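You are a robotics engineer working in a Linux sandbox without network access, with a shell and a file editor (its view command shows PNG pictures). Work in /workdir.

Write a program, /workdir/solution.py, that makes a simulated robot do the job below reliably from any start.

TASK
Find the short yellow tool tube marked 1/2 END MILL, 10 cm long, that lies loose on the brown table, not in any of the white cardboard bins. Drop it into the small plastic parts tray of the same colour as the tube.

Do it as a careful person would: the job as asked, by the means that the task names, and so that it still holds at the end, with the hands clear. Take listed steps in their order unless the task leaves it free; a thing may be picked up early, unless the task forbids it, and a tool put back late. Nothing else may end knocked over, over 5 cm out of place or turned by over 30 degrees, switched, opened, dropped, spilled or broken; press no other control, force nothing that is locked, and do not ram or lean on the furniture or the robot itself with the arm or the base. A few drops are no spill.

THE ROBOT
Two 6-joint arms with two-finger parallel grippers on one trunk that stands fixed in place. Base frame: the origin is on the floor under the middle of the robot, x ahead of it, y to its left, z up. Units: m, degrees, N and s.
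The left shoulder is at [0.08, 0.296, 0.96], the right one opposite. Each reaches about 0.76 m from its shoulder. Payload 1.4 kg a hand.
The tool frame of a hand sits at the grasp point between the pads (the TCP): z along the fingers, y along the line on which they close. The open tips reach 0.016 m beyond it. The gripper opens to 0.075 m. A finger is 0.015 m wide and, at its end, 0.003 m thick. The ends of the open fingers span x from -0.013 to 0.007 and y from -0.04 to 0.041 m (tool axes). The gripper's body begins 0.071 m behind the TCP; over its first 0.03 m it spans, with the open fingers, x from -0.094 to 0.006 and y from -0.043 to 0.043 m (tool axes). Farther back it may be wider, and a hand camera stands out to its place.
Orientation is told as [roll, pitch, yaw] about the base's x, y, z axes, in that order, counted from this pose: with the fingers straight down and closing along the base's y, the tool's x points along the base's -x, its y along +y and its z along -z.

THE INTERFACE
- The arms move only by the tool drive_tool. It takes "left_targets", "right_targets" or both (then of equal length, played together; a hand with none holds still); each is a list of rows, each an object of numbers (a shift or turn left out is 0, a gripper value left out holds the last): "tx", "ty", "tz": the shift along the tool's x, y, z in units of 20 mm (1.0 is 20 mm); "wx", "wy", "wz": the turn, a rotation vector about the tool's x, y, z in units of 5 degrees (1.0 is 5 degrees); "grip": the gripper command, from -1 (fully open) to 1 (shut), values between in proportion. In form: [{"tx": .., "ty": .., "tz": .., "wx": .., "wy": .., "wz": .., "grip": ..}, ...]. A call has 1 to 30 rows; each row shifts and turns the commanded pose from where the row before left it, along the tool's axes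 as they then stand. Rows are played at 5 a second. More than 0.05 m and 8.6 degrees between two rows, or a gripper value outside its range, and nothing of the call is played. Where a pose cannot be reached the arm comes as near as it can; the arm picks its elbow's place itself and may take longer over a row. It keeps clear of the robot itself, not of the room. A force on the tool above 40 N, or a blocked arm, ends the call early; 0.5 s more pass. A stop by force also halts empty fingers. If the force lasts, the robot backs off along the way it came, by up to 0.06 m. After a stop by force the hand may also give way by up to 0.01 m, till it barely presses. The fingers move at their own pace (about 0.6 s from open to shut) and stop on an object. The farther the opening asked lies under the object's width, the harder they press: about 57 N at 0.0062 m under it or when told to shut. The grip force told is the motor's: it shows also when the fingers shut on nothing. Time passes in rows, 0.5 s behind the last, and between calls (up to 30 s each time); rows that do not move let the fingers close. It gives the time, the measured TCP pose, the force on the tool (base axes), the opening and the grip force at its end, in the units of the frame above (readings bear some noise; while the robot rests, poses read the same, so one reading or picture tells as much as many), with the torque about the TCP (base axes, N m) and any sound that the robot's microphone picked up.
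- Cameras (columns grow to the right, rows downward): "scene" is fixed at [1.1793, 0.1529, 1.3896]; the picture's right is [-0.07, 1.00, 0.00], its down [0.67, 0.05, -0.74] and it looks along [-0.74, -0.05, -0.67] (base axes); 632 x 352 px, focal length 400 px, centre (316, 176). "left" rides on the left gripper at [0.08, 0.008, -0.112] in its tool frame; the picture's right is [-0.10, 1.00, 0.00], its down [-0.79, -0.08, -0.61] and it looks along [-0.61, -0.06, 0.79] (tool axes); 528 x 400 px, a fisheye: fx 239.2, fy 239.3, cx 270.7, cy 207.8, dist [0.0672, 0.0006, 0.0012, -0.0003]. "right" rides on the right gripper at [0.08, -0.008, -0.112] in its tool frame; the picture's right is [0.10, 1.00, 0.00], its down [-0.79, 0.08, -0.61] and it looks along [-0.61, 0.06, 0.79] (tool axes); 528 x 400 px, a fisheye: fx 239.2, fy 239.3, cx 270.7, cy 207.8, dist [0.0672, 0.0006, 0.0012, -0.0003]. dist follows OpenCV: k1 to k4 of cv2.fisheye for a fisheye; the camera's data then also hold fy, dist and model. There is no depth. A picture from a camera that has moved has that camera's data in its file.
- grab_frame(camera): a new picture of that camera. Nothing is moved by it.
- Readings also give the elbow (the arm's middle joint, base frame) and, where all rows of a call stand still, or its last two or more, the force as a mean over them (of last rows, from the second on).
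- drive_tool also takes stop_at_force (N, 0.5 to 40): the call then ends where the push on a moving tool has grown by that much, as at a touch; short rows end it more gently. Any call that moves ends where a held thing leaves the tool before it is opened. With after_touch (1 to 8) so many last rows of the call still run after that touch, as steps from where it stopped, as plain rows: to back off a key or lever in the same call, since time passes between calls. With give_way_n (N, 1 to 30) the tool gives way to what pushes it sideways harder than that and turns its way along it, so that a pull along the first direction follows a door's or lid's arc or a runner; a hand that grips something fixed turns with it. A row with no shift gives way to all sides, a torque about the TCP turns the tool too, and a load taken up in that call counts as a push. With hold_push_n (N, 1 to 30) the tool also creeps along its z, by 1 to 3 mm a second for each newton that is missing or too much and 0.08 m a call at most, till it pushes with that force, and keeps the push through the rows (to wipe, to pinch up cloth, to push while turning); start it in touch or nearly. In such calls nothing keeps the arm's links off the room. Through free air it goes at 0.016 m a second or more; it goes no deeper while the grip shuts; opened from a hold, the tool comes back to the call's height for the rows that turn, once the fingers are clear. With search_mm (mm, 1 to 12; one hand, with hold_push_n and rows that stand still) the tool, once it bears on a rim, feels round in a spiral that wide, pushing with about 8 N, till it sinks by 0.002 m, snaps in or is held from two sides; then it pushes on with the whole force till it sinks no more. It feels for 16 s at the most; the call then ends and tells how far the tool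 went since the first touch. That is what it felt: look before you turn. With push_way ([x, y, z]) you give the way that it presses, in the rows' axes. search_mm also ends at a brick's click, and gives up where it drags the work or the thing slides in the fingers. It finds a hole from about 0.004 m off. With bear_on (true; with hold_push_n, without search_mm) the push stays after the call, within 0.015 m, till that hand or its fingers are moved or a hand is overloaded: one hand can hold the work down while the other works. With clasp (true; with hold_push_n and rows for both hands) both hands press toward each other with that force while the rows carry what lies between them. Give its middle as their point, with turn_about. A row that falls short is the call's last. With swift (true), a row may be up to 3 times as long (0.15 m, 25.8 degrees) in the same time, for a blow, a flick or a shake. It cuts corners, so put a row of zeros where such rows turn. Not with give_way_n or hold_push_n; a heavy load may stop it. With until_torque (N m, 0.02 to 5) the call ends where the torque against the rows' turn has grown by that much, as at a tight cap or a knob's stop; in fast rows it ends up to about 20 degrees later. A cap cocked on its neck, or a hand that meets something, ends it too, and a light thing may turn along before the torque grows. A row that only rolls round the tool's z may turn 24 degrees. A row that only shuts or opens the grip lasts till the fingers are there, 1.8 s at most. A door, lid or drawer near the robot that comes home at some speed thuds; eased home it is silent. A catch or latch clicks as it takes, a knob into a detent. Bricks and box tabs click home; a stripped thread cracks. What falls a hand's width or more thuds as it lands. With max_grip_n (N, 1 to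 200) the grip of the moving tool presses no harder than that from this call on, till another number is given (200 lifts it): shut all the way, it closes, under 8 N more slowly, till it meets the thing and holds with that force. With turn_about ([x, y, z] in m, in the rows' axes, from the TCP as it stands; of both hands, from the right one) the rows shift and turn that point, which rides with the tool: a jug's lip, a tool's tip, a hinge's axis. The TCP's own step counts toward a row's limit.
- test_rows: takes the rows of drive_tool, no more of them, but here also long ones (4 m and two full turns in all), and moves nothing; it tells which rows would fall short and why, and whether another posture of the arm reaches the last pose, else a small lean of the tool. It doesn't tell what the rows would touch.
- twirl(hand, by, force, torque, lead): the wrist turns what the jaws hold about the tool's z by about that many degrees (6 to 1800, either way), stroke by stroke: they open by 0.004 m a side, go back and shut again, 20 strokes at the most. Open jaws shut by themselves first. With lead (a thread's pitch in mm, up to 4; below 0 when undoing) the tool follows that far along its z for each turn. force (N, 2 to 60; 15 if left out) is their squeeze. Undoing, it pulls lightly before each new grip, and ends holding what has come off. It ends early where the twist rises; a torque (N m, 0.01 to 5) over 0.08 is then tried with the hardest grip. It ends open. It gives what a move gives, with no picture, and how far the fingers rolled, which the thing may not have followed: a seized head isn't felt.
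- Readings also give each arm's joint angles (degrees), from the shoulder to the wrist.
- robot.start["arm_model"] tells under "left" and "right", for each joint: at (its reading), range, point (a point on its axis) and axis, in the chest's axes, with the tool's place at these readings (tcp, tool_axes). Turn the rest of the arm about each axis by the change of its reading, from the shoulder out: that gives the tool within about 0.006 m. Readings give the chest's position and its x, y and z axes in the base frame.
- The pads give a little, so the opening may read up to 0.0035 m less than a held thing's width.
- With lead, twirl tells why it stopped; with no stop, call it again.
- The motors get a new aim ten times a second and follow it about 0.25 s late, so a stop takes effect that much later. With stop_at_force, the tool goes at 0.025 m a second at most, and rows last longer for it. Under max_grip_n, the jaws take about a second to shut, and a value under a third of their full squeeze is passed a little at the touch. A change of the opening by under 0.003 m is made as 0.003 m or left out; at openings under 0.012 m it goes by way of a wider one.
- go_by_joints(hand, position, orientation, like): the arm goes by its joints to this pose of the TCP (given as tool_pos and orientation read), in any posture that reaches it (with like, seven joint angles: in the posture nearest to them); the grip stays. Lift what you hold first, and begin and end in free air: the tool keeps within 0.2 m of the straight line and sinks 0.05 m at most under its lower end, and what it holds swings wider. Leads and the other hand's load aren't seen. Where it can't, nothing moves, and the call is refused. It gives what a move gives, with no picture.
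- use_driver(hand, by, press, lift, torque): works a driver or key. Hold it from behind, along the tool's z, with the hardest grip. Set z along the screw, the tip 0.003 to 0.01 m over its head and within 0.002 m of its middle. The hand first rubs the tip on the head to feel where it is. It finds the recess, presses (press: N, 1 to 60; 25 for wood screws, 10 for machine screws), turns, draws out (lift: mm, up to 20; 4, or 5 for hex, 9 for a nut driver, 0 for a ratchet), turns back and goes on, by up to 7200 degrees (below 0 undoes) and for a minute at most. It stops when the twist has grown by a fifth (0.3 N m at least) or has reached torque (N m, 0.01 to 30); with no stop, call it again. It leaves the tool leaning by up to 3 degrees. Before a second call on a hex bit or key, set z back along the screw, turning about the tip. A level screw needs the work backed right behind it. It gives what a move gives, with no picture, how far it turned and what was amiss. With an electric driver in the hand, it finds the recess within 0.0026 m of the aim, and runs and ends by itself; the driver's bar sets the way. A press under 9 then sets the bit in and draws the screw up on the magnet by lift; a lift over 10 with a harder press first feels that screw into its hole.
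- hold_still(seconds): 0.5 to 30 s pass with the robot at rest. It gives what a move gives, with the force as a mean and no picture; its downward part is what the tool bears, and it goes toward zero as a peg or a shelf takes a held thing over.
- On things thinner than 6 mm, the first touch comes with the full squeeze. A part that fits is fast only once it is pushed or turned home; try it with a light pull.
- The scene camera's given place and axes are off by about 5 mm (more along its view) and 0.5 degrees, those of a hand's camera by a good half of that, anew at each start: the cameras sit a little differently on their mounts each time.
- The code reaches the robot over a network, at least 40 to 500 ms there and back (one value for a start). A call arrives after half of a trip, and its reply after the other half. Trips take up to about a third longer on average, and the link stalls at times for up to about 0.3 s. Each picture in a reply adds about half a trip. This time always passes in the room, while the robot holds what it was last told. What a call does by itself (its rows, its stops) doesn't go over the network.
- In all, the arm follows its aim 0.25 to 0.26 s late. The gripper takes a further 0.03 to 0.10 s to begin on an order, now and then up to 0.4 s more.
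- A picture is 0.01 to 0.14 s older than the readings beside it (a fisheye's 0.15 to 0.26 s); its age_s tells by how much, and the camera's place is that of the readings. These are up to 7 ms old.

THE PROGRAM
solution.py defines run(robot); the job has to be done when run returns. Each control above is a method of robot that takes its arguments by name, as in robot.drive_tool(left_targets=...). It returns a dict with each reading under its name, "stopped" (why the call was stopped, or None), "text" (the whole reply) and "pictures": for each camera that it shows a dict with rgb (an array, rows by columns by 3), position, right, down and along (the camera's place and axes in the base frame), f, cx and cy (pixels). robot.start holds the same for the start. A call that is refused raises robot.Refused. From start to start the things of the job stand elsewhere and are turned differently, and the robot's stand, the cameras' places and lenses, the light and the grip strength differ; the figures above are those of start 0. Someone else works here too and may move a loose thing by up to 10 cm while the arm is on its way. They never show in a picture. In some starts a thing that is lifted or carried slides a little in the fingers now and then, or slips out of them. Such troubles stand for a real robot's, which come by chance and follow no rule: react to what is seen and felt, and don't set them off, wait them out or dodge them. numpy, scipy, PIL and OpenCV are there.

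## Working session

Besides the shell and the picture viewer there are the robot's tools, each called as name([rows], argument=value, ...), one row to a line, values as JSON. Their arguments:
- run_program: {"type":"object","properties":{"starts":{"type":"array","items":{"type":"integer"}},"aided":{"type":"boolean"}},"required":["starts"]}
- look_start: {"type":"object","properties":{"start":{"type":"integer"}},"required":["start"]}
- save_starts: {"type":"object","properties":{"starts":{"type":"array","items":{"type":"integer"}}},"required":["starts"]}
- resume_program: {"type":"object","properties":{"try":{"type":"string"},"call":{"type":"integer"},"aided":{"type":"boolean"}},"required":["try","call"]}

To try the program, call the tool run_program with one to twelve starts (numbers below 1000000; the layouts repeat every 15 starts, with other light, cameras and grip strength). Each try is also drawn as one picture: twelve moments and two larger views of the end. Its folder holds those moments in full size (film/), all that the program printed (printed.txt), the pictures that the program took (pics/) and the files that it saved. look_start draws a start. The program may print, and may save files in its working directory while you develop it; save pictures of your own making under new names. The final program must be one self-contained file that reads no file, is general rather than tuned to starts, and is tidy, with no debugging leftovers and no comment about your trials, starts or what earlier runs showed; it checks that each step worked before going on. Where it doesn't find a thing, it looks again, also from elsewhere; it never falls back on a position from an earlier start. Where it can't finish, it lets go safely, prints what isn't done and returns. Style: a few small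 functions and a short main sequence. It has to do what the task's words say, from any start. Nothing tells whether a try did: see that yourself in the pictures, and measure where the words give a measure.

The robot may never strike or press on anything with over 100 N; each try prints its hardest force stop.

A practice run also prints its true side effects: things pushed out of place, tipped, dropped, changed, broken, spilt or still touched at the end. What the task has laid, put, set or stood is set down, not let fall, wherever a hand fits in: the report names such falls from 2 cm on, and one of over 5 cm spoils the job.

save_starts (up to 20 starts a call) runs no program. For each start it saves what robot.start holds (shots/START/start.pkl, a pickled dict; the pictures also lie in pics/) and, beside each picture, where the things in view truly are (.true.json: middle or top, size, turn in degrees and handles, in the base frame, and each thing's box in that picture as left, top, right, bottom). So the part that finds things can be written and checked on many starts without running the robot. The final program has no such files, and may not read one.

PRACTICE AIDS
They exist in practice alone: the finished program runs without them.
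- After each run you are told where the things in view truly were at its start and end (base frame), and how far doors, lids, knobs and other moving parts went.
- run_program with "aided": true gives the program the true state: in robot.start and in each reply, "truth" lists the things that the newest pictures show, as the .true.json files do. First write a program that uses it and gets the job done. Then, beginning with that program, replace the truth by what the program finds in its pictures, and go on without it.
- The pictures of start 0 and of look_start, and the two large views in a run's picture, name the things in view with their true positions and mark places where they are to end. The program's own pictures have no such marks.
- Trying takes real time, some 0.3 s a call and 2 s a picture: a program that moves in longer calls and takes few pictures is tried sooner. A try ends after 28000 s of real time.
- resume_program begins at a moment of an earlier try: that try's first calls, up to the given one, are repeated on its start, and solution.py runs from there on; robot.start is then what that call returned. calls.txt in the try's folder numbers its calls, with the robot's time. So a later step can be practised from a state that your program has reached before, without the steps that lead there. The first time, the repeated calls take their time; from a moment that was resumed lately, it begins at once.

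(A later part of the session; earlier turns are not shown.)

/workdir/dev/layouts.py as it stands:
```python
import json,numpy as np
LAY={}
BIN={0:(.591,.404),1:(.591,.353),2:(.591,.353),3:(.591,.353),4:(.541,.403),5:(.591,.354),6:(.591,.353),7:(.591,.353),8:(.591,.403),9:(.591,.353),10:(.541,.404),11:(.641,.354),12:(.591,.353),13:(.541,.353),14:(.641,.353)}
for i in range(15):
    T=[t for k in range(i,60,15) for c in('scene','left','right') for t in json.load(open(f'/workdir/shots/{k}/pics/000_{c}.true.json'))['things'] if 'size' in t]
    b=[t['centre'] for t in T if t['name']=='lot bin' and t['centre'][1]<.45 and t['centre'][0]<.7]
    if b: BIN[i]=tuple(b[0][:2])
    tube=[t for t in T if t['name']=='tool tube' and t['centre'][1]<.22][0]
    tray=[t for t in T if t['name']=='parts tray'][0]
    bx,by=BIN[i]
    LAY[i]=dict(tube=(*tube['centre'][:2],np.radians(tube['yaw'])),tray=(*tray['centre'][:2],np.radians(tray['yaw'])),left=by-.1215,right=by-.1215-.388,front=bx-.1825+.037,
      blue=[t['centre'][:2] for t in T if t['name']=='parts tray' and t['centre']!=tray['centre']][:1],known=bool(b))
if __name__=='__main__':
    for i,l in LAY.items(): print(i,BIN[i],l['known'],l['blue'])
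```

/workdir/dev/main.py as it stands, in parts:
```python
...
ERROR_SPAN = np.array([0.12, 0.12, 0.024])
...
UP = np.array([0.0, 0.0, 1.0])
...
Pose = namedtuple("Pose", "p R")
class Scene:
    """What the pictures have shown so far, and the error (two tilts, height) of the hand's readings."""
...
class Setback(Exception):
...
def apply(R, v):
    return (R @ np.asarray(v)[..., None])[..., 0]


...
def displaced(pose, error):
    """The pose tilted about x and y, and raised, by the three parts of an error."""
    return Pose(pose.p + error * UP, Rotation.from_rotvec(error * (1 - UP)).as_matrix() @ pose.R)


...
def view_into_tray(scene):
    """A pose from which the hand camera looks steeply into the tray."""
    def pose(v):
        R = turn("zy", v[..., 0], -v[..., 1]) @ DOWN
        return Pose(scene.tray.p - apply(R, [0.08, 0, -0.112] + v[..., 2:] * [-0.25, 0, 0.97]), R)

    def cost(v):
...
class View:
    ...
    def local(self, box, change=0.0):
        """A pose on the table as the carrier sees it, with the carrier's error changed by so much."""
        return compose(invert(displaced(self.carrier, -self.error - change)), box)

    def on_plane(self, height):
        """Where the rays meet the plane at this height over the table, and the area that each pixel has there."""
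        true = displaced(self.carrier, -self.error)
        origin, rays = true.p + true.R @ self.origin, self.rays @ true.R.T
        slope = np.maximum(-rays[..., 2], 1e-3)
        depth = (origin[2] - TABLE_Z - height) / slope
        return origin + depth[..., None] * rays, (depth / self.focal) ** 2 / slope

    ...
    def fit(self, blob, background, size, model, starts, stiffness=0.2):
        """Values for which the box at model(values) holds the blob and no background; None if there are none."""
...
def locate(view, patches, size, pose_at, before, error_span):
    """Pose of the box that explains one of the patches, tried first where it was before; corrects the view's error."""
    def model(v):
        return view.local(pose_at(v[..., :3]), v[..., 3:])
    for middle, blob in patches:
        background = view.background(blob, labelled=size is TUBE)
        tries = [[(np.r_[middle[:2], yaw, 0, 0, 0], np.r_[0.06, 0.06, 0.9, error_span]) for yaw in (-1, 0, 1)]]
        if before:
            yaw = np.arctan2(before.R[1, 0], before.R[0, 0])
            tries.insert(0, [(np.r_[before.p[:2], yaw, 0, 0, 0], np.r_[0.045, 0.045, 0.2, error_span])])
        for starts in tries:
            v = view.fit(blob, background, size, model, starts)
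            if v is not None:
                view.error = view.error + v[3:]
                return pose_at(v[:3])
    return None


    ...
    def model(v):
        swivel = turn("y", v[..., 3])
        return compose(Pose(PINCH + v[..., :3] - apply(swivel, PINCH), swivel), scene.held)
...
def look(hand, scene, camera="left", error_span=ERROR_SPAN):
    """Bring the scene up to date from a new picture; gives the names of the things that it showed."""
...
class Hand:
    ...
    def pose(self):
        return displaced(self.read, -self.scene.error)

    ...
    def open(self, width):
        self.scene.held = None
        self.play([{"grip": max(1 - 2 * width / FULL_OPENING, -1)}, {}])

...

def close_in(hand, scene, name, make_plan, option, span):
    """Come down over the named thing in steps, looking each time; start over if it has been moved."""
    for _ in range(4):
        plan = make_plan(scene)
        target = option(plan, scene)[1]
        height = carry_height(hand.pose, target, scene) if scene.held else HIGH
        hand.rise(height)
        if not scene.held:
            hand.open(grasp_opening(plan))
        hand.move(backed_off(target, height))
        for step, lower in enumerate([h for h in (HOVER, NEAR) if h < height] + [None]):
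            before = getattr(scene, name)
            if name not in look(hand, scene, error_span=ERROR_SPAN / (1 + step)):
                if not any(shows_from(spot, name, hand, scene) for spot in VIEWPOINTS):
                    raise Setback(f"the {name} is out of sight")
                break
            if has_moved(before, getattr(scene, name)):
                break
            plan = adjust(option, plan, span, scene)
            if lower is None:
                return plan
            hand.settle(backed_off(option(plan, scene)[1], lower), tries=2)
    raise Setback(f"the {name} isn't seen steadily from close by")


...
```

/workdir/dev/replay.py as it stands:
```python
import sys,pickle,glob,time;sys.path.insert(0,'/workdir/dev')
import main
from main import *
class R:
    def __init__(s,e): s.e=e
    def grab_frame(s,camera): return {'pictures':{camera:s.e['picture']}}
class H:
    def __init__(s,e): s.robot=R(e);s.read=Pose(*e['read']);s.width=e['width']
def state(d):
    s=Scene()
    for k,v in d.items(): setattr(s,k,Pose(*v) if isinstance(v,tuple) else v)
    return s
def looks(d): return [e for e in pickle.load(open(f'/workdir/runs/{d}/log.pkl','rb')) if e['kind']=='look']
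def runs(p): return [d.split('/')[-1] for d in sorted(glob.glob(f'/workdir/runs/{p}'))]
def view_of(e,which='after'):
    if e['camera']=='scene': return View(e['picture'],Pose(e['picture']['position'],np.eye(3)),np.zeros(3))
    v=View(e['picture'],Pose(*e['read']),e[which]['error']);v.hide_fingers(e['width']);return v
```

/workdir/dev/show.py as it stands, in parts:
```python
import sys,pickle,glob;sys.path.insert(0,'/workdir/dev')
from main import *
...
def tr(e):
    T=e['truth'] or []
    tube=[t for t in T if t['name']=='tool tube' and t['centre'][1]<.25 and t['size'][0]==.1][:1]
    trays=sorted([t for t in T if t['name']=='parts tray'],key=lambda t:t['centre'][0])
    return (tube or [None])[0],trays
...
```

run_program(starts=[18,27,29,30,31,32,33,34,35,36,37,38], aided=true)

```text
start 18: the program ran to its end; ended at 71 s after 44 calls; force stops 0; side effects: none; picture: runs/010_start18/film.png
truly, at the start (base frame, m): tool tube middle [0.536, 0.11, 0.749], turned -45.0 degrees; parts tray middle [0.653, -0.106, 0.755], turned -3.0 degrees; tool tube middle [0.527, 0.515, 0.759], turned -4.0 degrees; tool tube middle [0.533, 0.377, 0.753], turned -177.0 degrees; end mill middle [0.503, 0.594, 0.75], turned -1.0 degrees; tool tube middle [0.504, 0.633, 0.756], turned -168.0 degrees; tool tube middle [0.522, 0.687, 0.759], turned 8.0 degrees; lot bin middle [0.591, 0.353, 0.838], turned -90.0 degrees; tool tube middle [0.623, 0.446, 0.756], turned 0.0 degrees; drill bit middle [0.62, 0.413, 0.747], turned -176.0 degrees; drill bit middle [0.596, 0.312, 0.748], turned -176.0 degrees; lot bin middle [0.595, 0.602, 0.838], turned -90.0 degrees; tool tube middle [0.62, 0.27, 0.756], turned 3.0 degrees
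truly, at the end (base frame, m): tool tube middle [0.647, -0.096, 0.752], turned -11.0 degrees; parts tray middle [0.653, -0.106, 0.755], turned -3.0 degrees; flange nut middle [0.834, -0.01, 0.751], turned -50.0 degrees; flange nut middle [0.834, 0.03, 0.751], turned -70.0 degrees; flange nut middle [0.834, 0.07, 0.751], turned -90.0 degrees; parts tray middle [0.854, 0.03, 0.755], turned -90.0 degrees; flange nut middle [0.874, -0.01, 0.751], turned 10.0 degrees; flange nut middle [0.874, 0.03, 0.751], turned -10.0 degrees; flange nut middle [0.874, 0.07, 0.751], turned -30.0 degrees; tool tube middle [0.62, 0.27, 0.756], turned 3.0 degrees; drill bit middle [0.596, 0.312, 0.748], turned -176.0 degrees; lot bin middle [0.591, 0.353, 0.838], turned -90.0 degrees; tool tube middle [0.533, 0.377, 0.753], turned -177.0 degrees
truly, parts that move: horizontal mill emergency stop slides from 0 (shut) to 8 (open) mm: 0 at the start, 0 to 0 on the way, 0 at the end
Done: the tube lies in the yellow tray.
clock 70.9 looks 12

start 27: the program ran to its end; ended at 59 s after 31 calls; force stops 0; side effects: none; picture: runs/010_start27/film.png
truly, at the start (base frame, m): tool tube middle [0.62, 0.056, 0.749], turned -162.0 degrees; parts tray middle [0.655, -0.095, 0.755], turned 9.0 degrees; tool tube middle [0.533, 0.377, 0.753], turned -177.0 degrees; tool tube middle [0.62, 0.27, 0.756], turned 3.0 degrees; drill bit middle [0.596, 0.312, 0.748], turned -176.0 degrees; lot bin middle [0.591, 0.353, 0.838], turned -90.0 degrees
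truly, at the end (base frame, m): tool tube middle [0.654, -0.086, 0.752], turned -176.0 degrees; parts tray middle [0.655, -0.095, 0.755], turned 9.0 degrees; flange nut middle [0.811, -0.01, 0.751], turned -50.0 degrees; flange nut middle [0.811, 0.03, 0.751], turned -70.0 degrees; flange nut middle [0.811, 0.07, 0.751], turned -90.0 degrees; parts tray middle [0.831, 0.03, 0.755], turned -90.0 degrees; flange nut middle [0.851, -0.01, 0.751], turned 10.0 degrees; flange nut middle [0.851, 0.03, 0.751], turned -10.0 degrees; flange nut middle [0.851, 0.07, 0.751], turned -30.0 degrees; tool tube middle [0.62, 0.27, 0.756], turned 3.0 degrees; drill bit middle [0.596, 0.312, 0.748], turned -176.0 degrees; lot bin middle [0.591, 0.353, 0.838], turned -90.0 degrees; tool tube middle [0.533, 0.377, 0.753], turned -177.0 degrees
Done: the tube lies in the yellow tray.
clock 58.8 looks 10

start 29: the program ran to its end; ended at 66 s after 32 calls; force stops 0; side effects: none; picture: runs/010_start29/film.png
truly, at the start (base frame, m): tool tube middle [0.54, 0.091, 0.749], turned -119.0 degrees; parts tray middle [0.634, -0.071, 0.755], turned -161.0 degrees; tool tube middle [0.583, 0.377, 0.753], turned -177.0 degrees; drill bit middle [0.646, 0.312, 0.748], turned -176.0 degrees; tool tube middle [0.67, 0.27, 0.756], turned 3.0 degrees; lot bin middle [0.641, 0.353, 0.838], turned -90.0 degrees; drill bit middle [0.67, 0.413, 0.747], turned -176.0 degrees; tool tube middle [0.577, 0.515, 0.759], turned -4.0 degrees; tool tube middle [0.673, 0.446, 0.756], turned 0.0 degrees
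truly, at the end (base frame, m): tool tube middle [0.635, -0.063, 0.752], turned -172.0 degrees; parts tray middle [0.634, -0.071, 0.755], turned -161.0 degrees; flange nut middle [0.762, -0.01, 0.751], turned -50.0 degrees; flange nut middle [0.762, 0.03, 0.751], turned -70.0 degrees; flange nut middle [0.762, 0.07, 0.751], turned -90.0 degrees; parts tray middle [0.782, 0.03, 0.755], turned -90.0 degrees; flange nut middle [0.802, -0.01, 0.751], turned 10.0 degrees; flange nut middle [0.802, 0.03, 0.751], turned -10.0 degrees; flange nut middle [0.802, 0.07, 0.751], turned -30.0 degrees; tool tube middle [0.67, 0.27, 0.756], turned 3.0 degrees; drill bit middle [0.646, 0.312, 0.748], turned -176.0 degrees; lot bin middle [0.641, 0.353, 0.838], turned -90.0 degrees; tool tube middle [0.583, 0.377, 0.753], turned -177.0 degrees
Done: the tube lies in the yellow tray.
clock 65.4 looks 10

start 30: the program ran to its end; ended at 100 s after 55 calls; force stops 0; side effects: none; picture: runs/010_start30/film.png
truly, at the start (base frame, m): tool tube middle [0.513, 0.188, 0.749], turned -18.0 degrees; parts tray middle [0.762, 0.06, 0.755], turned 150.0 degrees; tool tube middle [0.533, 0.427, 0.753], turned -177.0 degrees; drill bit middle [0.596, 0.362, 0.748], turned -176.0 degrees; tool tube middle [0.62, 0.32, 0.756], turned 3.0 degrees; lot bin middle [0.591, 0.403, 0.838], turned -90.0 degrees; drill bit middle [0.62, 0.463, 0.747], turned -176.0 degrees
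truly, at the end (base frame, m): tool tube middle [0.758, 0.059, 0.752], turned -35.0 degrees; parts tray middle [0.761, 0.06, 0.755], turned 150.0 degrees; flange nut middle [0.89, 0.09, 0.751], turned -50.0 degrees; flange nut middle [0.89, 0.13, 0.751], turned -70.0 degrees; tool tube middle [0.62, 0.32, 0.756], turned 3.0 degrees; flange nut middle [0.89, 0.17, 0.751], turned -90.0 degrees; parts tray middle [0.91, 0.13, 0.755], turned -90.0 degrees; flange nut middle [0.93, 0.09, 0.751], turned 10.0 degrees; flange nut middle [0.93, 0.13, 0.751], turned -10.0 degrees; flange nut middle [0.93, 0.17, 0.751], turned -30.0 degrees; drill bit middle [0.596, 0.362, 0.748], turned -176.0 degrees; lot bin middle [0.591, 0.403, 0.838], turned -90.0 degrees; small carton middle [0.887, 0.348, 0.76], turned 38.0 degrees; tool tube middle [0.533, 0.427, 0.753], turned -177.0 degrees; drill bit middle [0.62, 0.463, 0.747], turned -176.0 degrees; tool tube middle [0.623, 0.496, 0.756], turned 0.0 degrees
truly, parts that move: horizontal mill emergency stop slides from 0 (shut) to 8 (open) mm: 0 at the start, 0 to 0 on the way, 0 at the end
CUT stopped in row 7 (left hand): the held thing left the tool; the commanded pose is now the measured one []
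Setback: the arm stopped: stopped in row 7 (left hand): the held thing left the tool; the commanded pose is now the measured one.
Done: the tube lies in the yellow tray.
clock 99.2 looks 16

start 31: the program ran to its end; ended at 73 s after 43 calls; force stops 0; side effects: none; picture: runs/010_start31/film.png
truly, at the start (base frame, m): tool tube middle [0.628, 0.175, 0.749], turned -12.0 degrees; parts tray middle [0.574, -0.045, 0.755], turned -116.0 degrees; tool tube middle [0.527, 0.515, 0.759], turned -4.0 degrees; end mill middle [0.503, 0.594, 0.75], turned -1.0 degrees; tool tube middle [0.504, 0.633, 0.756], turned -168.0 degrees; tool tube middle [0.531, 0.563, 0.753], turned 7.0 degrees; tool tube middle [0.533, 0.377, 0.753], turned -177.0 degrees; tool tube middle [0.522, 0.687, 0.759], turned 8.0 degrees
truly, at the end (base frame, m): tool tube middle [0.571, -0.042, 0.752], turned -113.0 degrees; parts tray middle [0.574, -0.045, 0.755], turned -116.0 degrees; tool tube middle [0.62, 0.27, 0.756], turned 3.0 degrees; flange nut middle [0.846, -0.01, 0.751], turned -50.0 degrees; flange nut middle [0.846, 0.03, 0.751], turned -70.0 degrees; flange nut middle [0.846, 0.07, 0.751], turned -90.0 degrees; drill bit middle [0.596, 0.312, 0.748], turned -176.0 degrees; parts tray middle [0.866, 0.03, 0.755], turned -90.0 degrees; flange nut middle [0.886, -0.01, 0.751], turned 10.0 degrees; flange nut middle [0.886, 0.03, 0.751], turned -10.0 degrees; flange nut middle [0.886, 0.07, 0.751], turned -30.0 degrees; lot bin middle [0.591, 0.353, 0.838], turned -90.0 degrees; tool tube middle [0.533, 0.377, 0.753], turned -177.0 degrees
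Done: the tube lies in the yellow tray.
clock 72.7 looks 13

start 32: the program ran to its end; ended at 53 s after 33 calls; force stops 0; side effects: none; picture: runs/010_start32/film.png
truly, at the start (base frame, m): tool tube middle [0.715, 0.161, 0.749], turned -20.0 degrees; parts tray middle [0.593, -0.061, 0.755], turned -151.0 degrees; tool tube middle [0.533, 0.377, 0.753], turned -177.0 degrees; drill bit middle [0.596, 0.312, 0.748], turned -176.0 degrees; tool tube middle [0.62, 0.27, 0.756], turned 3.0 degrees; lot bin middle [0.591, 0.353, 0.838], turned -90.0 degrees; drill bit middle [0.62, 0.413, 0.747], turned -176.0 degrees; tool tube middle [0.527, 0.515, 0.759], turned -4.0 degrees; tool tube middle [0.623, 0.446, 0.756], turned 0.0 degrees
truly, at the end (base frame, m): tool tube middle [0.591, -0.058, 0.752], turned 17.0 degrees; parts tray middle [0.593, -0.061, 0.755], turned -151.0 degrees; tool tube middle [0.62, 0.27, 0.756], turned 3.0 degrees; flange nut middle [0.849, 0.03, 0.751], turned -70.0 degrees; flange nut middle [0.849, 0.07, 0.751], turned -90.0 degrees; parts tray middle [0.869, 0.03, 0.755], turned -90.0 degrees; drill bit middle [0.596, 0.312, 0.748], turned -176.0 degrees; flange nut middle [0.889, -0.01, 0.751], turned 10.0 degrees; flange nut middle [0.889, 0.03, 0.751], turned -10.0 degrees; flange nut middle [0.889, 0.07, 0.751], turned -30.0 degrees; lot bin middle [0.591, 0.353, 0.838], turned -90.0 degrees; tool tube middle [0.533, 0.377, 0.753], turned -177.0 degrees
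Done: the tube lies in the yellow tray.
clock 52.9 looks 10

start 33: the program ran to its end; ended at 59 s after 36 calls; force stops 0; side effects: none; picture: runs/010_start33/film.png
truly, at the start (base frame, m): tool tube middle [0.536, 0.11, 0.749], turned -45.0 degrees; parts tray middle [0.653, -0.106, 0.755], turned -3.0 degrees; tool tube middle [0.527, 0.515, 0.759], turned -4.0 degrees; tool tube middle [0.533, 0.377, 0.753], turned -177.0 degrees; end mill middle [0.503, 0.594, 0.75], turned -1.0 degrees; tool tube middle [0.531, 0.563, 0.753], turned 7.0 degrees; tool tube middle [0.504, 0.633, 0.756], turned -168.0 degrees; tool tube middle [0.522, 0.687, 0.759], turned 8.0 degrees; lot bin middle [0.591, 0.353, 0.838], turned -90.0 degrees; tool tube middle [0.623, 0.446, 0.756], turned 0.0 degrees; drill bit middle [0.62, 0.413, 0.747], turned -176.0 degrees; drill bit middle [0.596, 0.312, 0.748], turned -176.0 degrees
truly, at the end (base frame, m): tool tube middle [0.649, -0.091, 0.752], turned -3.0 degrees; parts tray middle [0.653, -0.106, 0.755], turned -3.0 degrees; flange nut middle [0.834, -0.01, 0.751], turned -50.0 degrees; flange nut middle [0.834, 0.03, 0.751], turned -70.0 degrees; flange nut middle [0.834, 0.07, 0.751], turned -90.0 degrees; parts tray middle [0.854, 0.03, 0.755], turned -90.0 degrees; flange nut middle [0.874, -0.01, 0.751], turned 10.0 degrees; flange nut middle [0.874, 0.03, 0.751], turned -10.0 degrees; flange nut middle [0.874, 0.07, 0.751], turned -30.0 degrees; tool tube middle [0.62, 0.27, 0.756], turned 3.0 degrees; drill bit middle [0.596, 0.312, 0.748], turned -176.0 degrees; lot bin middle [0.591, 0.353, 0.838], turned -90.0 degrees
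truly, parts that move: horizontal mill emergency stop slides from 0 (shut) to 8 (open) mm: 0 at the start, 0 to 0 on the way, 0 at the end
Done: the tube lies in the yellow tray.
clock 59.0 looks 10

start 34: the program ran to its end; ended at 56 s after 32 calls; force stops 0; side effects: none; picture: runs/010_start34/film.png
truly, at the start (base frame, m): tool tube middle [0.426, 0.128, 0.749], turned 25.0 degrees; parts tray middle [0.467, -0.04, 0.755], turned 98.0 degrees; tool tube middle [0.477, 0.565, 0.759], turned -4.0 degrees; tool tube middle [0.483, 0.427, 0.753], turned -177.0 degrees; end mill middle [0.453, 0.644, 0.75], turned -1.0 degrees; tool tube middle [0.481, 0.613, 0.753], turned 7.0 degrees; tool tube middle [0.454, 0.683, 0.756], turned -168.0 degrees; lot bin middle [0.541, 0.403, 0.838], turned -90.0 degrees; drill bit middle [0.546, 0.362, 0.748], turned -176.0 degrees; tool tube middle [0.573, 0.496, 0.756], turned 0.0 degrees; drill bit middle [0.57, 0.463, 0.747], turned -176.0 degrees; tool tube middle [0.472, 0.737, 0.759], turned 8.0 degrees; lot bin middle [0.545, 0.652, 0.838], turned -90.0 degrees; tool tube middle [0.57, 0.32, 0.756], turned 3.0 degrees
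truly, at the end (base frame, m): tool tube middle [0.469, -0.036, 0.752], turned -80.0 degrees; parts tray middle [0.467, -0.04, 0.755], turned 98.0 degrees; flange nut middle [0.699, 0.04, 0.751], turned -50.0 degrees; flange nut middle [0.699, 0.08, 0.751], turned -70.0 degrees; flange nut middle [0.699, 0.12, 0.751], turned -90.0 degrees; parts tray middle [0.719, 0.08, 0.755], turned -90.0 degrees; flange nut middle [0.739, 0.04, 0.751], turned 10.0 degrees; flange nut middle [0.739, 0.08, 0.751], turned -10.0 degrees; flange nut middle [0.739, 0.12, 0.751], turned -30.0 degrees; tool tube middle [0.57, 0.32, 0.756], turned 3.0 degrees; drill bit middle [0.546, 0.362, 0.748], turned -176.0 degrees
Done: the tube lies in the yellow tray.
clock 56.0 looks 10

start 35: the program ran to its end; ended at 70 s after 35 calls; force stops 0; side effects: none; picture: runs/010_start35/film.png
truly, at the start (base frame, m): tool tube middle [0.549, 0.152, 0.749], turned -111.0 degrees; parts tray middle [0.581, -0.083, 0.755], turned -57.0 degrees; tool tube middle [0.533, 0.377, 0.753], turned -177.0 degrees; drill bit middle [0.596, 0.312, 0.748], turned -176.0 degrees; tool tube middle [0.62, 0.27, 0.756], turned 3.0 degrees; lot bin middle [0.591, 0.353, 0.838], turned -90.0 degrees
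truly, at the end (base frame, m): tool tube middle [0.587, -0.081, 0.752], turned 118.0 degrees; parts tray middle [0.581, -0.083, 0.755], turned -57.0 degrees; flange nut middle [0.823, -0.01, 0.751], turned -50.0 degrees; flange nut middle [0.823, 0.03, 0.751], turned -70.0 degrees; flange nut middle [0.823, 0.07, 0.751], turned -90.0 degrees; parts tray middle [0.843, 0.03, 0.755], turned -90.0 degrees; tool tube middle [0.62, 0.27, 0.756], turned 3.0 degrees; flange nut middle [0.863, -0.01, 0.751], turned 10.0 degrees; flange nut middle [0.863, 0.03, 0.751], turned -10.0 degrees; flange nut middle [0.863, 0.07, 0.751], turned -30.0 degrees; drill bit middle [0.596, 0.312, 0.748], turned -176.0 degrees; lot bin middle [0.591, 0.353, 0.838], turned -90.0 degrees; tool tube middle [0.533, 0.377, 0.753], turned -177.0 degrees
Done: the tube lies in the yellow tray.
clock 69.8 looks 10

start 36: the program ran to its end; ended at 56 s after 33 calls; force stops 0; side effects: none; picture: runs/010_start36/film.png
truly, at the start (base frame, m): tool tube middle [0.568, 0.105, 0.749], turned 131.0 degrees; parts tray middle [0.558, -0.071, 0.755], turned -9.0 degrees; tool tube middle [0.533, 0.377, 0.753], turned -177.0 degrees; tool tube middle [0.62, 0.27, 0.756], turned 3.0 degrees; drill bit middle [0.596, 0.312, 0.748], turned -176.0 degrees; lot bin middle [0.591, 0.353, 0.838], turned -90.0 degrees
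truly, at the end (base frame, m): tool tube middle [0.56, -0.069, 0.752], turned 163.0 degrees; parts tray middle [0.558, -0.071, 0.755], turned -9.0 degrees; flange nut middle [0.796, -0.01, 0.751], turned -50.0 degrees; flange nut middle [0.796, 0.03, 0.751], turned -70.0 degrees; flange nut middle [0.796, 0.07, 0.751], turned -90.0 degrees; parts tray middle [0.816, 0.03, 0.755], turned -90.0 degrees; flange nut middle [0.836, -0.01, 0.751], turned 10.0 degrees; tool tube middle [0.62, 0.27, 0.756], turned 3.0 degrees; flange nut middle [0.836, 0.03, 0.751], turned -10.0 degrees; flange nut middle [0.836, 0.07, 0.751], turned -30.0 degrees; drill bit middle [0.596, 0.312, 0.748], turned -176.0 degrees; lot bin middle [0.591, 0.353, 0.838], turned -90.0 degrees; tool tube middle [0.533, 0.377, 0.753], turned -177.0 degrees
truly, parts that move: horizontal mill emergency stop slides from 0 (shut) to 8 (open) mm: 0 at the start, 0 to 0 on the way, 0 at the end
Done: the tube lies in the yellow tray.
clock 55.2 looks 10

start 37: the program ran to its end; ended at 76 s after 46 calls; force stops 0; side effects: none; picture: runs/010_start37/film.png
truly, at the start (base frame, m): tool tube middle [0.509, 0.094, 0.749], turned 79.0 degrees; parts tray middle [0.488, -0.073, 0.755], turned -105.0 degrees; tool tube middle [0.527, 0.515, 0.759], turned -4.0 degrees; end mill middle [0.503, 0.594, 0.75], turned -1.0 degrees; tool tube middle [0.533, 0.377, 0.753], turned -177.0 degrees; tool tube middle [0.531, 0.563, 0.753], turned 7.0 degrees; tool tube middle [0.504, 0.633, 0.756], turned -168.0 degrees; tool tube middle [0.522, 0.687, 0.759], turned 8.0 degrees; lot bin middle [0.591, 0.353, 0.838], turned -90.0 degrees; tool tube middle [0.623, 0.446, 0.756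], turned 0.0 degrees; drill bit middle [0.62, 0.413, 0.747], turned -176.0 degrees; drill bit middle [0.596, 0.312, 0.748], turned -176.0 degrees
truly, at the end (base frame, m): tool tube middle [0.491, -0.074, 0.752], turned -111.0 degrees; parts tray middle [0.488, -0.073, 0.755], turned -105.0 degrees; flange nut middle [0.718, -0.01, 0.751], turned -50.0 degrees; flange nut middle [0.718, 0.03, 0.751], turned -70.0 degrees; flange nut middle [0.718, 0.07, 0.751], turned -90.0 degrees; parts tray middle [0.738, 0.03, 0.755], turned -90.0 degrees; flange nut middle [0.758, -0.01, 0.751], turned 10.0 degrees; flange nut middle [0.758, 0.03, 0.751], turned -10.0 degrees; flange nut middle [0.758, 0.07, 0.751], turned -30.0 degrees; tool tube middle [0.62, 0.27, 0.756], turned 3.0 degrees; drill bit middle [0.596, 0.312, 0.748], turned -176.0 degrees; lot bin middle [0.591, 0.353, 0.838], turned -90.0 degrees; tool tube middle [0.533, 0.377, 0.753], turned -177.0 degrees
truly, parts that move: horizontal mill emergency stop slides from 0 (shut) to 8 (open) mm: 0 at the start, 0 to 0 on the way, 0 at the end
Done: the tube lies in the yellow tray.
clock 75.8 looks 12

start 38: the program ran to its end; ended at 59 s after 35 calls; force stops 0; side effects: none; picture: runs/010_start38/film.png
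truly, at the start (base frame, m): tool tube middle [0.525, 0.149, 0.749], turned -63.0 degrees; parts tray middle [0.708, -0.006, 0.755], turned -66.0 degrees; tool tube middle [0.577, 0.565, 0.759], turned -4.0 degrees; tool tube middle [0.583, 0.427, 0.753], turned -177.0 degrees; end mill middle [0.553, 0.644, 0.75], turned -1.0 degrees; tool tube middle [0.581, 0.613, 0.753], turned 7.0 degrees; tool tube middle [0.554, 0.683, 0.756], turned -168.0 degrees
truly, at the end (base frame, m): tool tube middle [0.71, -0.009, 0.752], turned -67.0 degrees; parts tray middle [0.708, -0.006, 0.755], turned -66.0 degrees; flange nut middle [0.834, 0.04, 0.751], turned -50.0 degrees; flange nut middle [0.834, 0.08, 0.751], turned -70.0 degrees; flange nut middle [0.834, 0.12, 0.751], turned -90.0 degrees; parts tray middle [0.854, 0.08, 0.755], turned -90.0 degrees; flange nut middle [0.874, 0.04, 0.751], turned 10.0 degrees; flange nut middle [0.874, 0.08, 0.751], turned -10.0 degrees; flange nut middle [0.874, 0.12, 0.751], turned -30.0 degrees; tool tube middle [0.67, 0.32, 0.756], turned 3.0 degrees; drill bit middle [0.646, 0.362, 0.748], turned -176.0 degrees; lot bin middle [0.641, 0.403, 0.838], turned -90.0 degrees; tool tube middle [0.583, 0.427, 0.753], turned -177.0 degrees
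truly, parts that move: horizontal mill emergency stop slides from 0 (shut) to 8 (open) mm: 0 at the start, 0 to 0 on the way, 0 at the end
Done: the tube lies in the yellow tray.
clock 58.8 looks 10
```

```bash
cd /workdir && python dev/show.py t 010_start30 010_start33 010_start18 | cut -c1-170; python dev/show.py d 010_start30 | sed -n 18,40p | cut -c1-140; python dev/show.py s 010_start30
```

```text
== 010_start30
 0 shows_ left  z258 w75 err[-2. -2.  2.] wall -8 tray(-7 -10 0|-2) tube(1 -8 0|-1) blue
 1 close_ left  z137 w45 err[-2. -3.  5.] wall -8 tray(-6 -1 0|-2) tube(1 -1 0|0) blue
 2 close_ left  z 80 w45 err[-2. -3.  4.] wall -8 tray(-8 -1 0|-3) tube(5 -3 0|0) blue
 3 close_ left  z141 w45 err[-2. -3.  5.] wall -8 tray(-6 -4 0|-2) tube(0 -3 0|0) blue
 4 close_ left  z 79 w45 err[-2. -3.  6.] wall -8 tray(-6 -3 0|-1) tube(1 -4 0|0)
 5 close_ left  z 47 w45 err[-2. -2.  7.] wall -8 tray(-7 -2 0|-1) tube(4 -3 0|0)
 6 shows_ left  z269 w36 err[-3. -2.  7.] wall -6 tray(-18 -3 0|-1) tube(-6 -5 0|-2) blue
 7 close_ left  z141 w43 err[-2. -2.  7.] wall -6 tray(-12 0 0|-1) tube(-1 -1 0|0) blue
 8 close_ left  z 83 w43 err[-2. -2.  6.] wall -6 tray(-9 0 0|0) tube(2 -1 0|0) blue
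 9 close_ left  z 48 w43 err[-2. -2.  7.] wall -6 tray(-9 1 0|0) tube(3 -2 0|0)
10 pick   left  z 79 w18 err[-2. -2.  7.] wall -6 held(7 -7 3|1)tilt 1/2 blue
11 close_ left  z109 w18 err[-2. -3. 12.] wall -6 tray(-2 3 0|-1) held(4 -2 5|0)tilt 21/23 blue
12 close_ left  z 82 w18 err[-2. -3. 18.] wall -6 tray(5 4 0|-1) held(10 -2 5|-1)tilt 21/24
13 shows_ left  z279 w35 err[-3. -1. 14.] wall -4 tray(-14 -1 0|-1) blue
14 shows_ scene z279 w35 err[-3. -1. 14.] wall -2 tray(4 0 0|0) CONTENT
15 survey left  z155 w35 err[-3. -1. 14.] wall -2 tray(-1 4 0|-1) blue CONTENT tex[ 18. 100. 159. 174.]
== 010_start33
 0 shows_ left  z263 w74 err[-2. -2.  2.] wall -1 tray(48 -27 0|1) tube(30 -12 0|-1) blue
 1 close_ left  z141 w47 err[-2. -2.  2.] wall -1 tray(12 -19 0|-1) tube(11 -9 0|1) blue
 2 close_ left  z 75 w47 err[-2. -2.  6.] wall -1 tray(15 -22 0|-4) tube(3 -13 0|0)
 3 close_ left  z 53 w47 err[-2. -3.  8.] wall -1 tray(13 -22 0|-5) tube(1 -15 0|0)
 4 pick   left  z 77 w18 err[-2. -3.  8.] wall -1 held(6 -15 4|0)tilt 0/4 blue
 5 close_ left  z113 w18 err[-2. -5. 23.] wall -1 tray(2 -9 0|1) held(6 -8 2|2)tilt 26/32 blue
 6 close_ left  z 99 w18 err[-2. -5. 23.] wall -1 tray(-5 -13 0|1) held(0 -12 4|1)tilt 28/34 blue
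 7 shows_ left  z284 w35 err[-1. -5. 22.] wall -7 tray(-8 -1 0|1) blue
 8 shows_ scene z284 w35 err[-1. -5. 22.] wall -9 tray(2 -12 0|0) CONTENT
 9 survey left  z167 w35 err[-1. -5. 22.] wall -9 tray(1 -11 0|1) blue CONTENT tex[ 14. 102. 190. 222.]
== 010_start18
 0 shows_ left  z259 w75 err[-2. -3.  1.] wall 1 tray(56 -27 0|5) tube(37 -10 0|0) blue
 1 close_ left  z142 w48 err[-3. -1. -2.] wall 1 tray(24 -21 0|-1) tube(22 -7 0|0)
 2 close_ left  z 75 w48 err[-3. -1. -1.] wall 1 tube(13 -9 0|-2)
 3 close_ left  z127 w44 err[-3. -5.  3.] wall 1 tray(7 -13 0|-2) tube(9 -14 0|0) blue
 4 close_ left  z 75 w44 err[-3. -5.  7.] wall 1 tray(9 -18 0|-1) tube(8 -17 0|0) blue
 5 close_ left  z 53 w44 err[-3. -5. 11.] wall 1 tube(6 -17 0|1) blue
 6 pick   left  z 81 w18 err[-3. -5. 11.] wall 1 held(7 -20 5|1)tilt 1/2 blue
 7 close_ left  z114 w18 err[-3. -5. 22.] wall 1 tray(1 -6 0|2) held(7 -12 6|2)tilt 21/23 blue
 8 close_ left  z 97 w18 err[-3. -5. 22.] wall 1 tray(1 -7 0|2) held(6 -11 7|2)tilt 21/23 blue
 9 shows_ left  z284 w35 err[-1. -5. 21.] wall -1 tray(-1 6 0|2) blue
10 shows_ scene z284 w35 err[-1. -5. 21.] wall 5 tray(10 1 0|0) blue CONTENT
11 survey left  z166 w35 err[-1. -4. 21.] wall 5 tray(10 -5 0|1) blue CONTENT tex[ 27. 131. 170. 185.]
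     drive 2 31.5 [533. 107. 791.] [ -2. -39. -18.] F [-5.  1.  1.] 0.045 
     drive 5 33.3 [533. 107. 764.] [ -2. -38. -18.] F [-0. -1.  2.] 0.045 
     drive 2 34.5 [532. 108. 763.] [ -2. -38. -18.] F [-0.  0.  3.] 0.045 
     drive 3 37.4 [532. 108. 763.] [ -2. -38. -18.] F [-1. -0.  3.] 0.0186 
     drive 8 40.0 [528. 109. 817.] [ -2. -37. -18.] F [-0.  1.  0.] 0.0 stopped in row 7 (left hand): the held thing left the tool; the comm
     drive 2 41.4 [528. 109. 817.] [ -2. -37. -18.] F [-0.  0.  0.] 0.036 
     drive 8 43.8 [526. 110. 883.] [ -2. -36. -18.] F [-0. -0. -2.] 0.036 
     drive 9 46.4 [ 344.  139. 1009.] [ -1. -42. -23.] F [ 2. -0.  2.] 0.036 
 6 shows_ left  z269 w36 err[-3. -2.  7.] wall -6 tray(-18 -3 0|-1) tube(-6 -5 0|-2) blue
     drive 2 49.3 [ 344.  139. 1010.] [ -1. -42. -23.] F [ 3. -1.  1.] 0.0439 
     drive 11 52.4 [485. 123. 881.] [ -2. -39. -20.] F [-3.  2.  0.] 0.0439 
 7 close_ left  z141 w43 err[-2. -2.  7.] wall -6 tray(-12 0 0|-1) tube(-1 -1 0|0) blue
     drive 9 56.0 [507. 119. 824.] [ -2. -39. -19.] F [-4.  1.  1.] 0.0439 
 8 close_ left  z 83 w43 err[-2. -2.  6.] wall -6 tray(-9 0 0|0) tube(2 -1 0|0) blue
     drive 6 58.9 [517. 118. 789.] [ -2. -38. -18.] F [-4.  1.  1.] 0.0439 
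 9 close_ left  z 48 w43 err[-2. -2.  7.] wall -6 tray(-9 1 0|0) tube(3 -2 0|0)
     drive 2 61.0 [519. 117. 791.] [ -2. -38. -18.] F [-4.  2.  1.] 0.0439 
     drive 5 62.8 [518. 118. 763.] [ -2. -38. -18.] F [-4.  1.  5.] 0.0439 
     drive 3 65.4 [521. 117. 763.] [ -2. -38. -18.] F [-3.  1.  2.] 0.0186 
     drive 8 67.8 [515. 120. 820.] [ -2. -36. -18.] F [-0.  0. -3.] 0.0186 
10 pick   left  z 79 w18 err[-2. -2.  7.] wall -6 held(7 -7 3|1)tilt 1/2 blue
     drive 12 71.6 [722.  70. 849.] [ 19. -58. -42.] F [-11.   3.  -0.] 0.0186 
11 close_ left  z109 w18 err[-2. -3. 12.] wall -6 tray(-2 3 0|-1) held(4 -2 5|0)tilt 21/23 blue
```

View /tmp/m0.png

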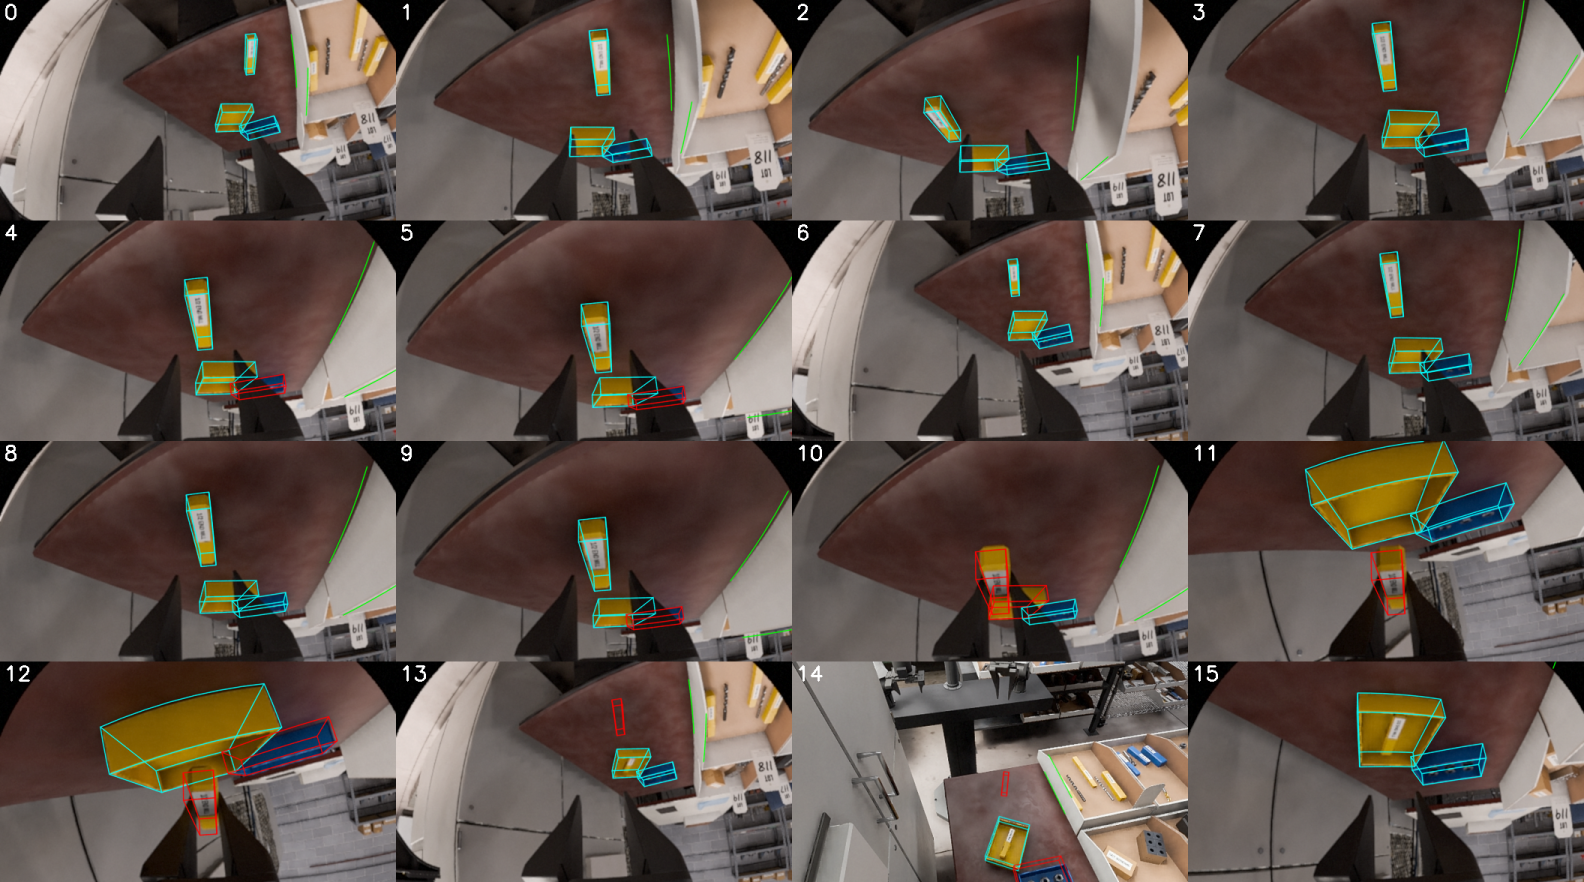

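```bash
cd /workdir && python dev/show.py s 010_start18 0 1 2 3 7 8
```

```text
(no output)
```

View /tmp/m0.png

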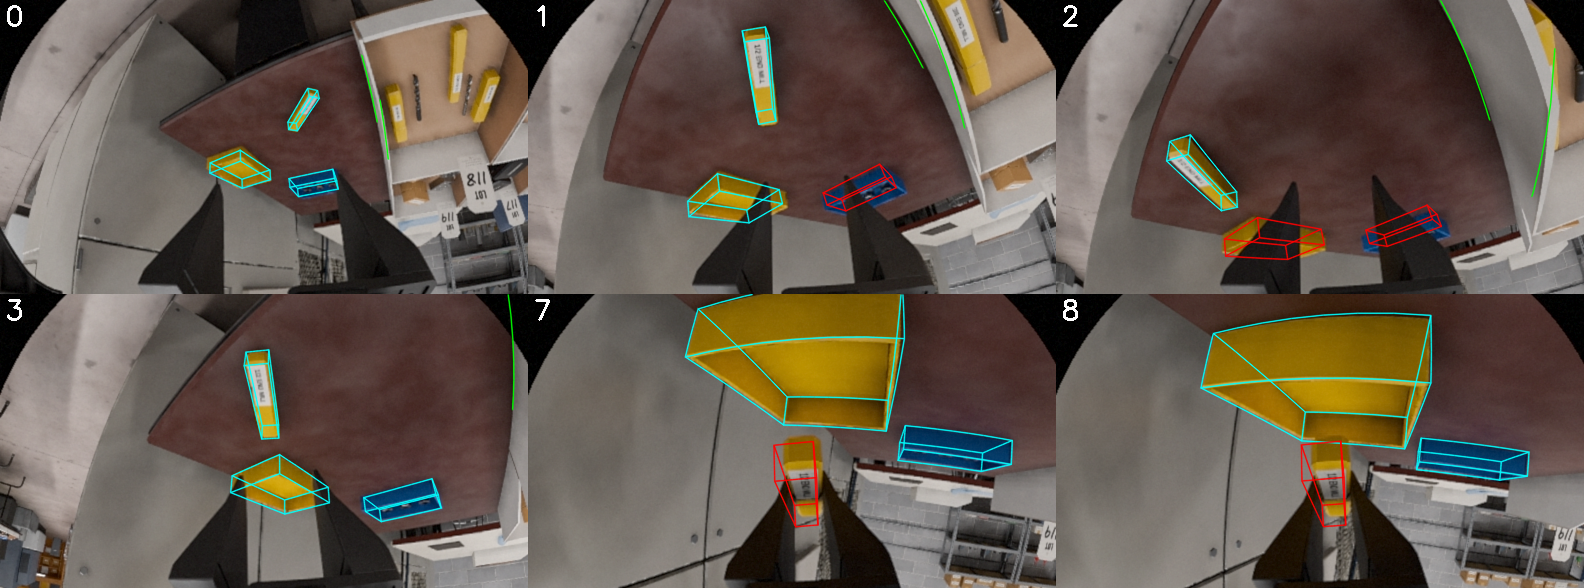

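```bash
cd /workdir && python - <<'E'
p='dev/main.py';s=open(p).read()
def rep(a,b):
    global s
    assert s.count(a)==1,(s.count(a),a)
    s=s.replace(a,b)
rep('''    def on_plane(self, height):''','''    def drift(self, point, change):
        """By how much a point seen on a level plane shifts when the carrier's error is changed."""
        true = displaced(self.carrier, -self.error - change)
        origin = true.p + apply(true.R, self.origin)
        ray = apply(true.R, self.local(Pose(point, np.eye(3))).p - self.origin)
        return origin + ray * (point[2] - origin[..., 2:]) / np.minimum(ray[..., 2:], -0.01) - point

    def on_plane(self, height):''')
rep('''    def model(v):
        return view.local(pose_at(v[..., :3]), v[..., 3:])
    for middle, blob in patches:
        background''','''    def pose(v):
        return pose_at(v[..., :3] + view.drift(middle, v[..., 3:]) * (1 - UP))
    for middle, blob in patches:
        background''')
rep('''            v = view.fit(blob, background, size, model, starts)
            if v is not None:
                view.error = view.error + v[3:]
                return pose_at(v[:3])
''','''            v = view.fit(blob, background, size, lambda v: view.local(pose(v), v[..., 3:]), starts)
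            if v is not None:
                found, view.error = pose(v), view.error + v[3:]
                return found
''')
open(p,'w').write(s)
E
cat > dev/seq.py <<'E'
import sys;sys.path.insert(0,'/workdir/dev')
from replay import *
from show import tr,err
from multiprocessing import Pool
np.set_printoptions(precision=0,suppress=True)
def job(a):
    d,n=a;s=Scene();out=[]
    for k,e in enumerate(looks(d)[:n]):
        if e['before']['held']: break
        z=e['read'][0][2]-.74
        f=look(H(e),s,e['camera'],ERROR_SPAN/(1+(e['by']=='close_in')*(int(z<.11)+int(z<.062))))
        tube,trays=tr(e);tray=min(trays,key=lambda t:np.linalg.norm(s.tray.p-t['centre'])) if trays and s.tray else None
        def dx(Q,t): return '%d'%round((Q[0][0]-t['centre'][0])*1000) if Q and t else '-'
        out.append('%s%d e%s T%s/%s t%s/%s'%(e['camera'][0],z*100,np.r_[np.degrees(s.error[1]),s.error[2]*1000],dx(f.get('tray'),tray),dx('tray' in e['found'] and e['after']['tray'],tray),dx(f.get('tube'),tube),dx('tube' in e['found'] and e['after']['tube'],tube)))
    return d[4:]+' '+' | '.join(out).replace('. ',' ').replace('.]',']').replace('[ ','[')
with Pool(2) as p: print('\n'.join(p.map(job,[(d,int(sys.argv[2])) for d in runs(sys.argv[1])])))
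E
mv dev/seq.py dev/seqrun.py; OMP_NUM_THREADS=1 python dev/seqrun.py '010*' 4
```

```text
start18 l25 e[-5  8] T1/56 t8/37 | l14 e[-2  4] T16/24 t16/22 | l7 e[-2  3] T-/- t11/13 | l12 e[-5  7] T2/7 t7/9
start27 l25 e[-1  2] T-14/-10 t3/5 | l14 e[-1  3] T-3/-3 t8/7 | l7 e[-0  3] T-4/-4 t7/7 | l4 e[-0  3] T-4/-5 t7/7
start29 l26 e[-0  2] T0/2 t1/2 | l14 e[-0  5] T4/3 t3/2 | l7 e[-0  6] T1/1 t3/3 | l4 e[-0  7] T-/- t2/2
start30 l25 e[-3  4] T-18/-7 t-5/1 | l13 e[-3  5] T-7/-6 t1/1 | l8 e[-3  5] T-10/-8 t4/5 | l14 e[-3  6] T-6/-6 t0/0
start31 l26 e[-1  3] T-3/0 t-20/-20 | l14 e[-1  4] T19/18 t4/2 | l8 e[-1  4] T21/19 t5/4 | l5 e[-1  3] T22/21 t12/11
start32 l26 e[0 -0] T-3/-2 t4/4 | l14 e[0 -1] T-/- t5/5 | l7 e[0 -1] T-/- t8/8 | l4 e[0 -1] T-/- t9/8
start33 l26 e[-5  7] T-8/48 t2/30 | l14 e[-5  6] T-1/12 t3/11 | l7 e[-4  7] T5/15 t1/3 | l5 e[-4  8] T10/13 t1/1
start34 l25 e[-2  6] T-3/-2 t4/5 | l14 e[-2  5] T-9/-8 t-1/0 | l8 e[-2  4] T-10/-10 t-1/-1 | l4 e[-2  4] T-11/-11 t-2/-2
start35 l25 e[1 -2] T-18/-20 t2/1 | l14 e[1 -1] T-/- t-6/-6 | l7 e[1 0] T-/- t-4/-4 | l4 e[1 3] T-/- t-4/-4
start36 l25 e[3 -3] T0/-2 t-3/-4 | l14 e[3 -2] T1/1 t-2/-3 | l7 e[3 -3] T2/2 t0/-1 | l4 e[3 -4] T2/2 t1/0
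start37 l26 e[-2  3] T-10/-8 t1/3 | l14 e[-2  3] T-/- t-2/-2 | l7 e[-2 -0] T-/- t-3/-4 | l14 e[-2  3] T-/- t1/1
start38 l25 e[-0  0] T-10/-7 t-2/-1 | l13 e[-0  0] T-/- t-2/-1 | l7 e[-0 -1] T-/- t-1/-1 | l4 e[-0 -2] T-/- t0/0
```

```bash
cd /workdir && cat dev/main.py dev/wrap.py > solution.py
```

```text
(no output)
```

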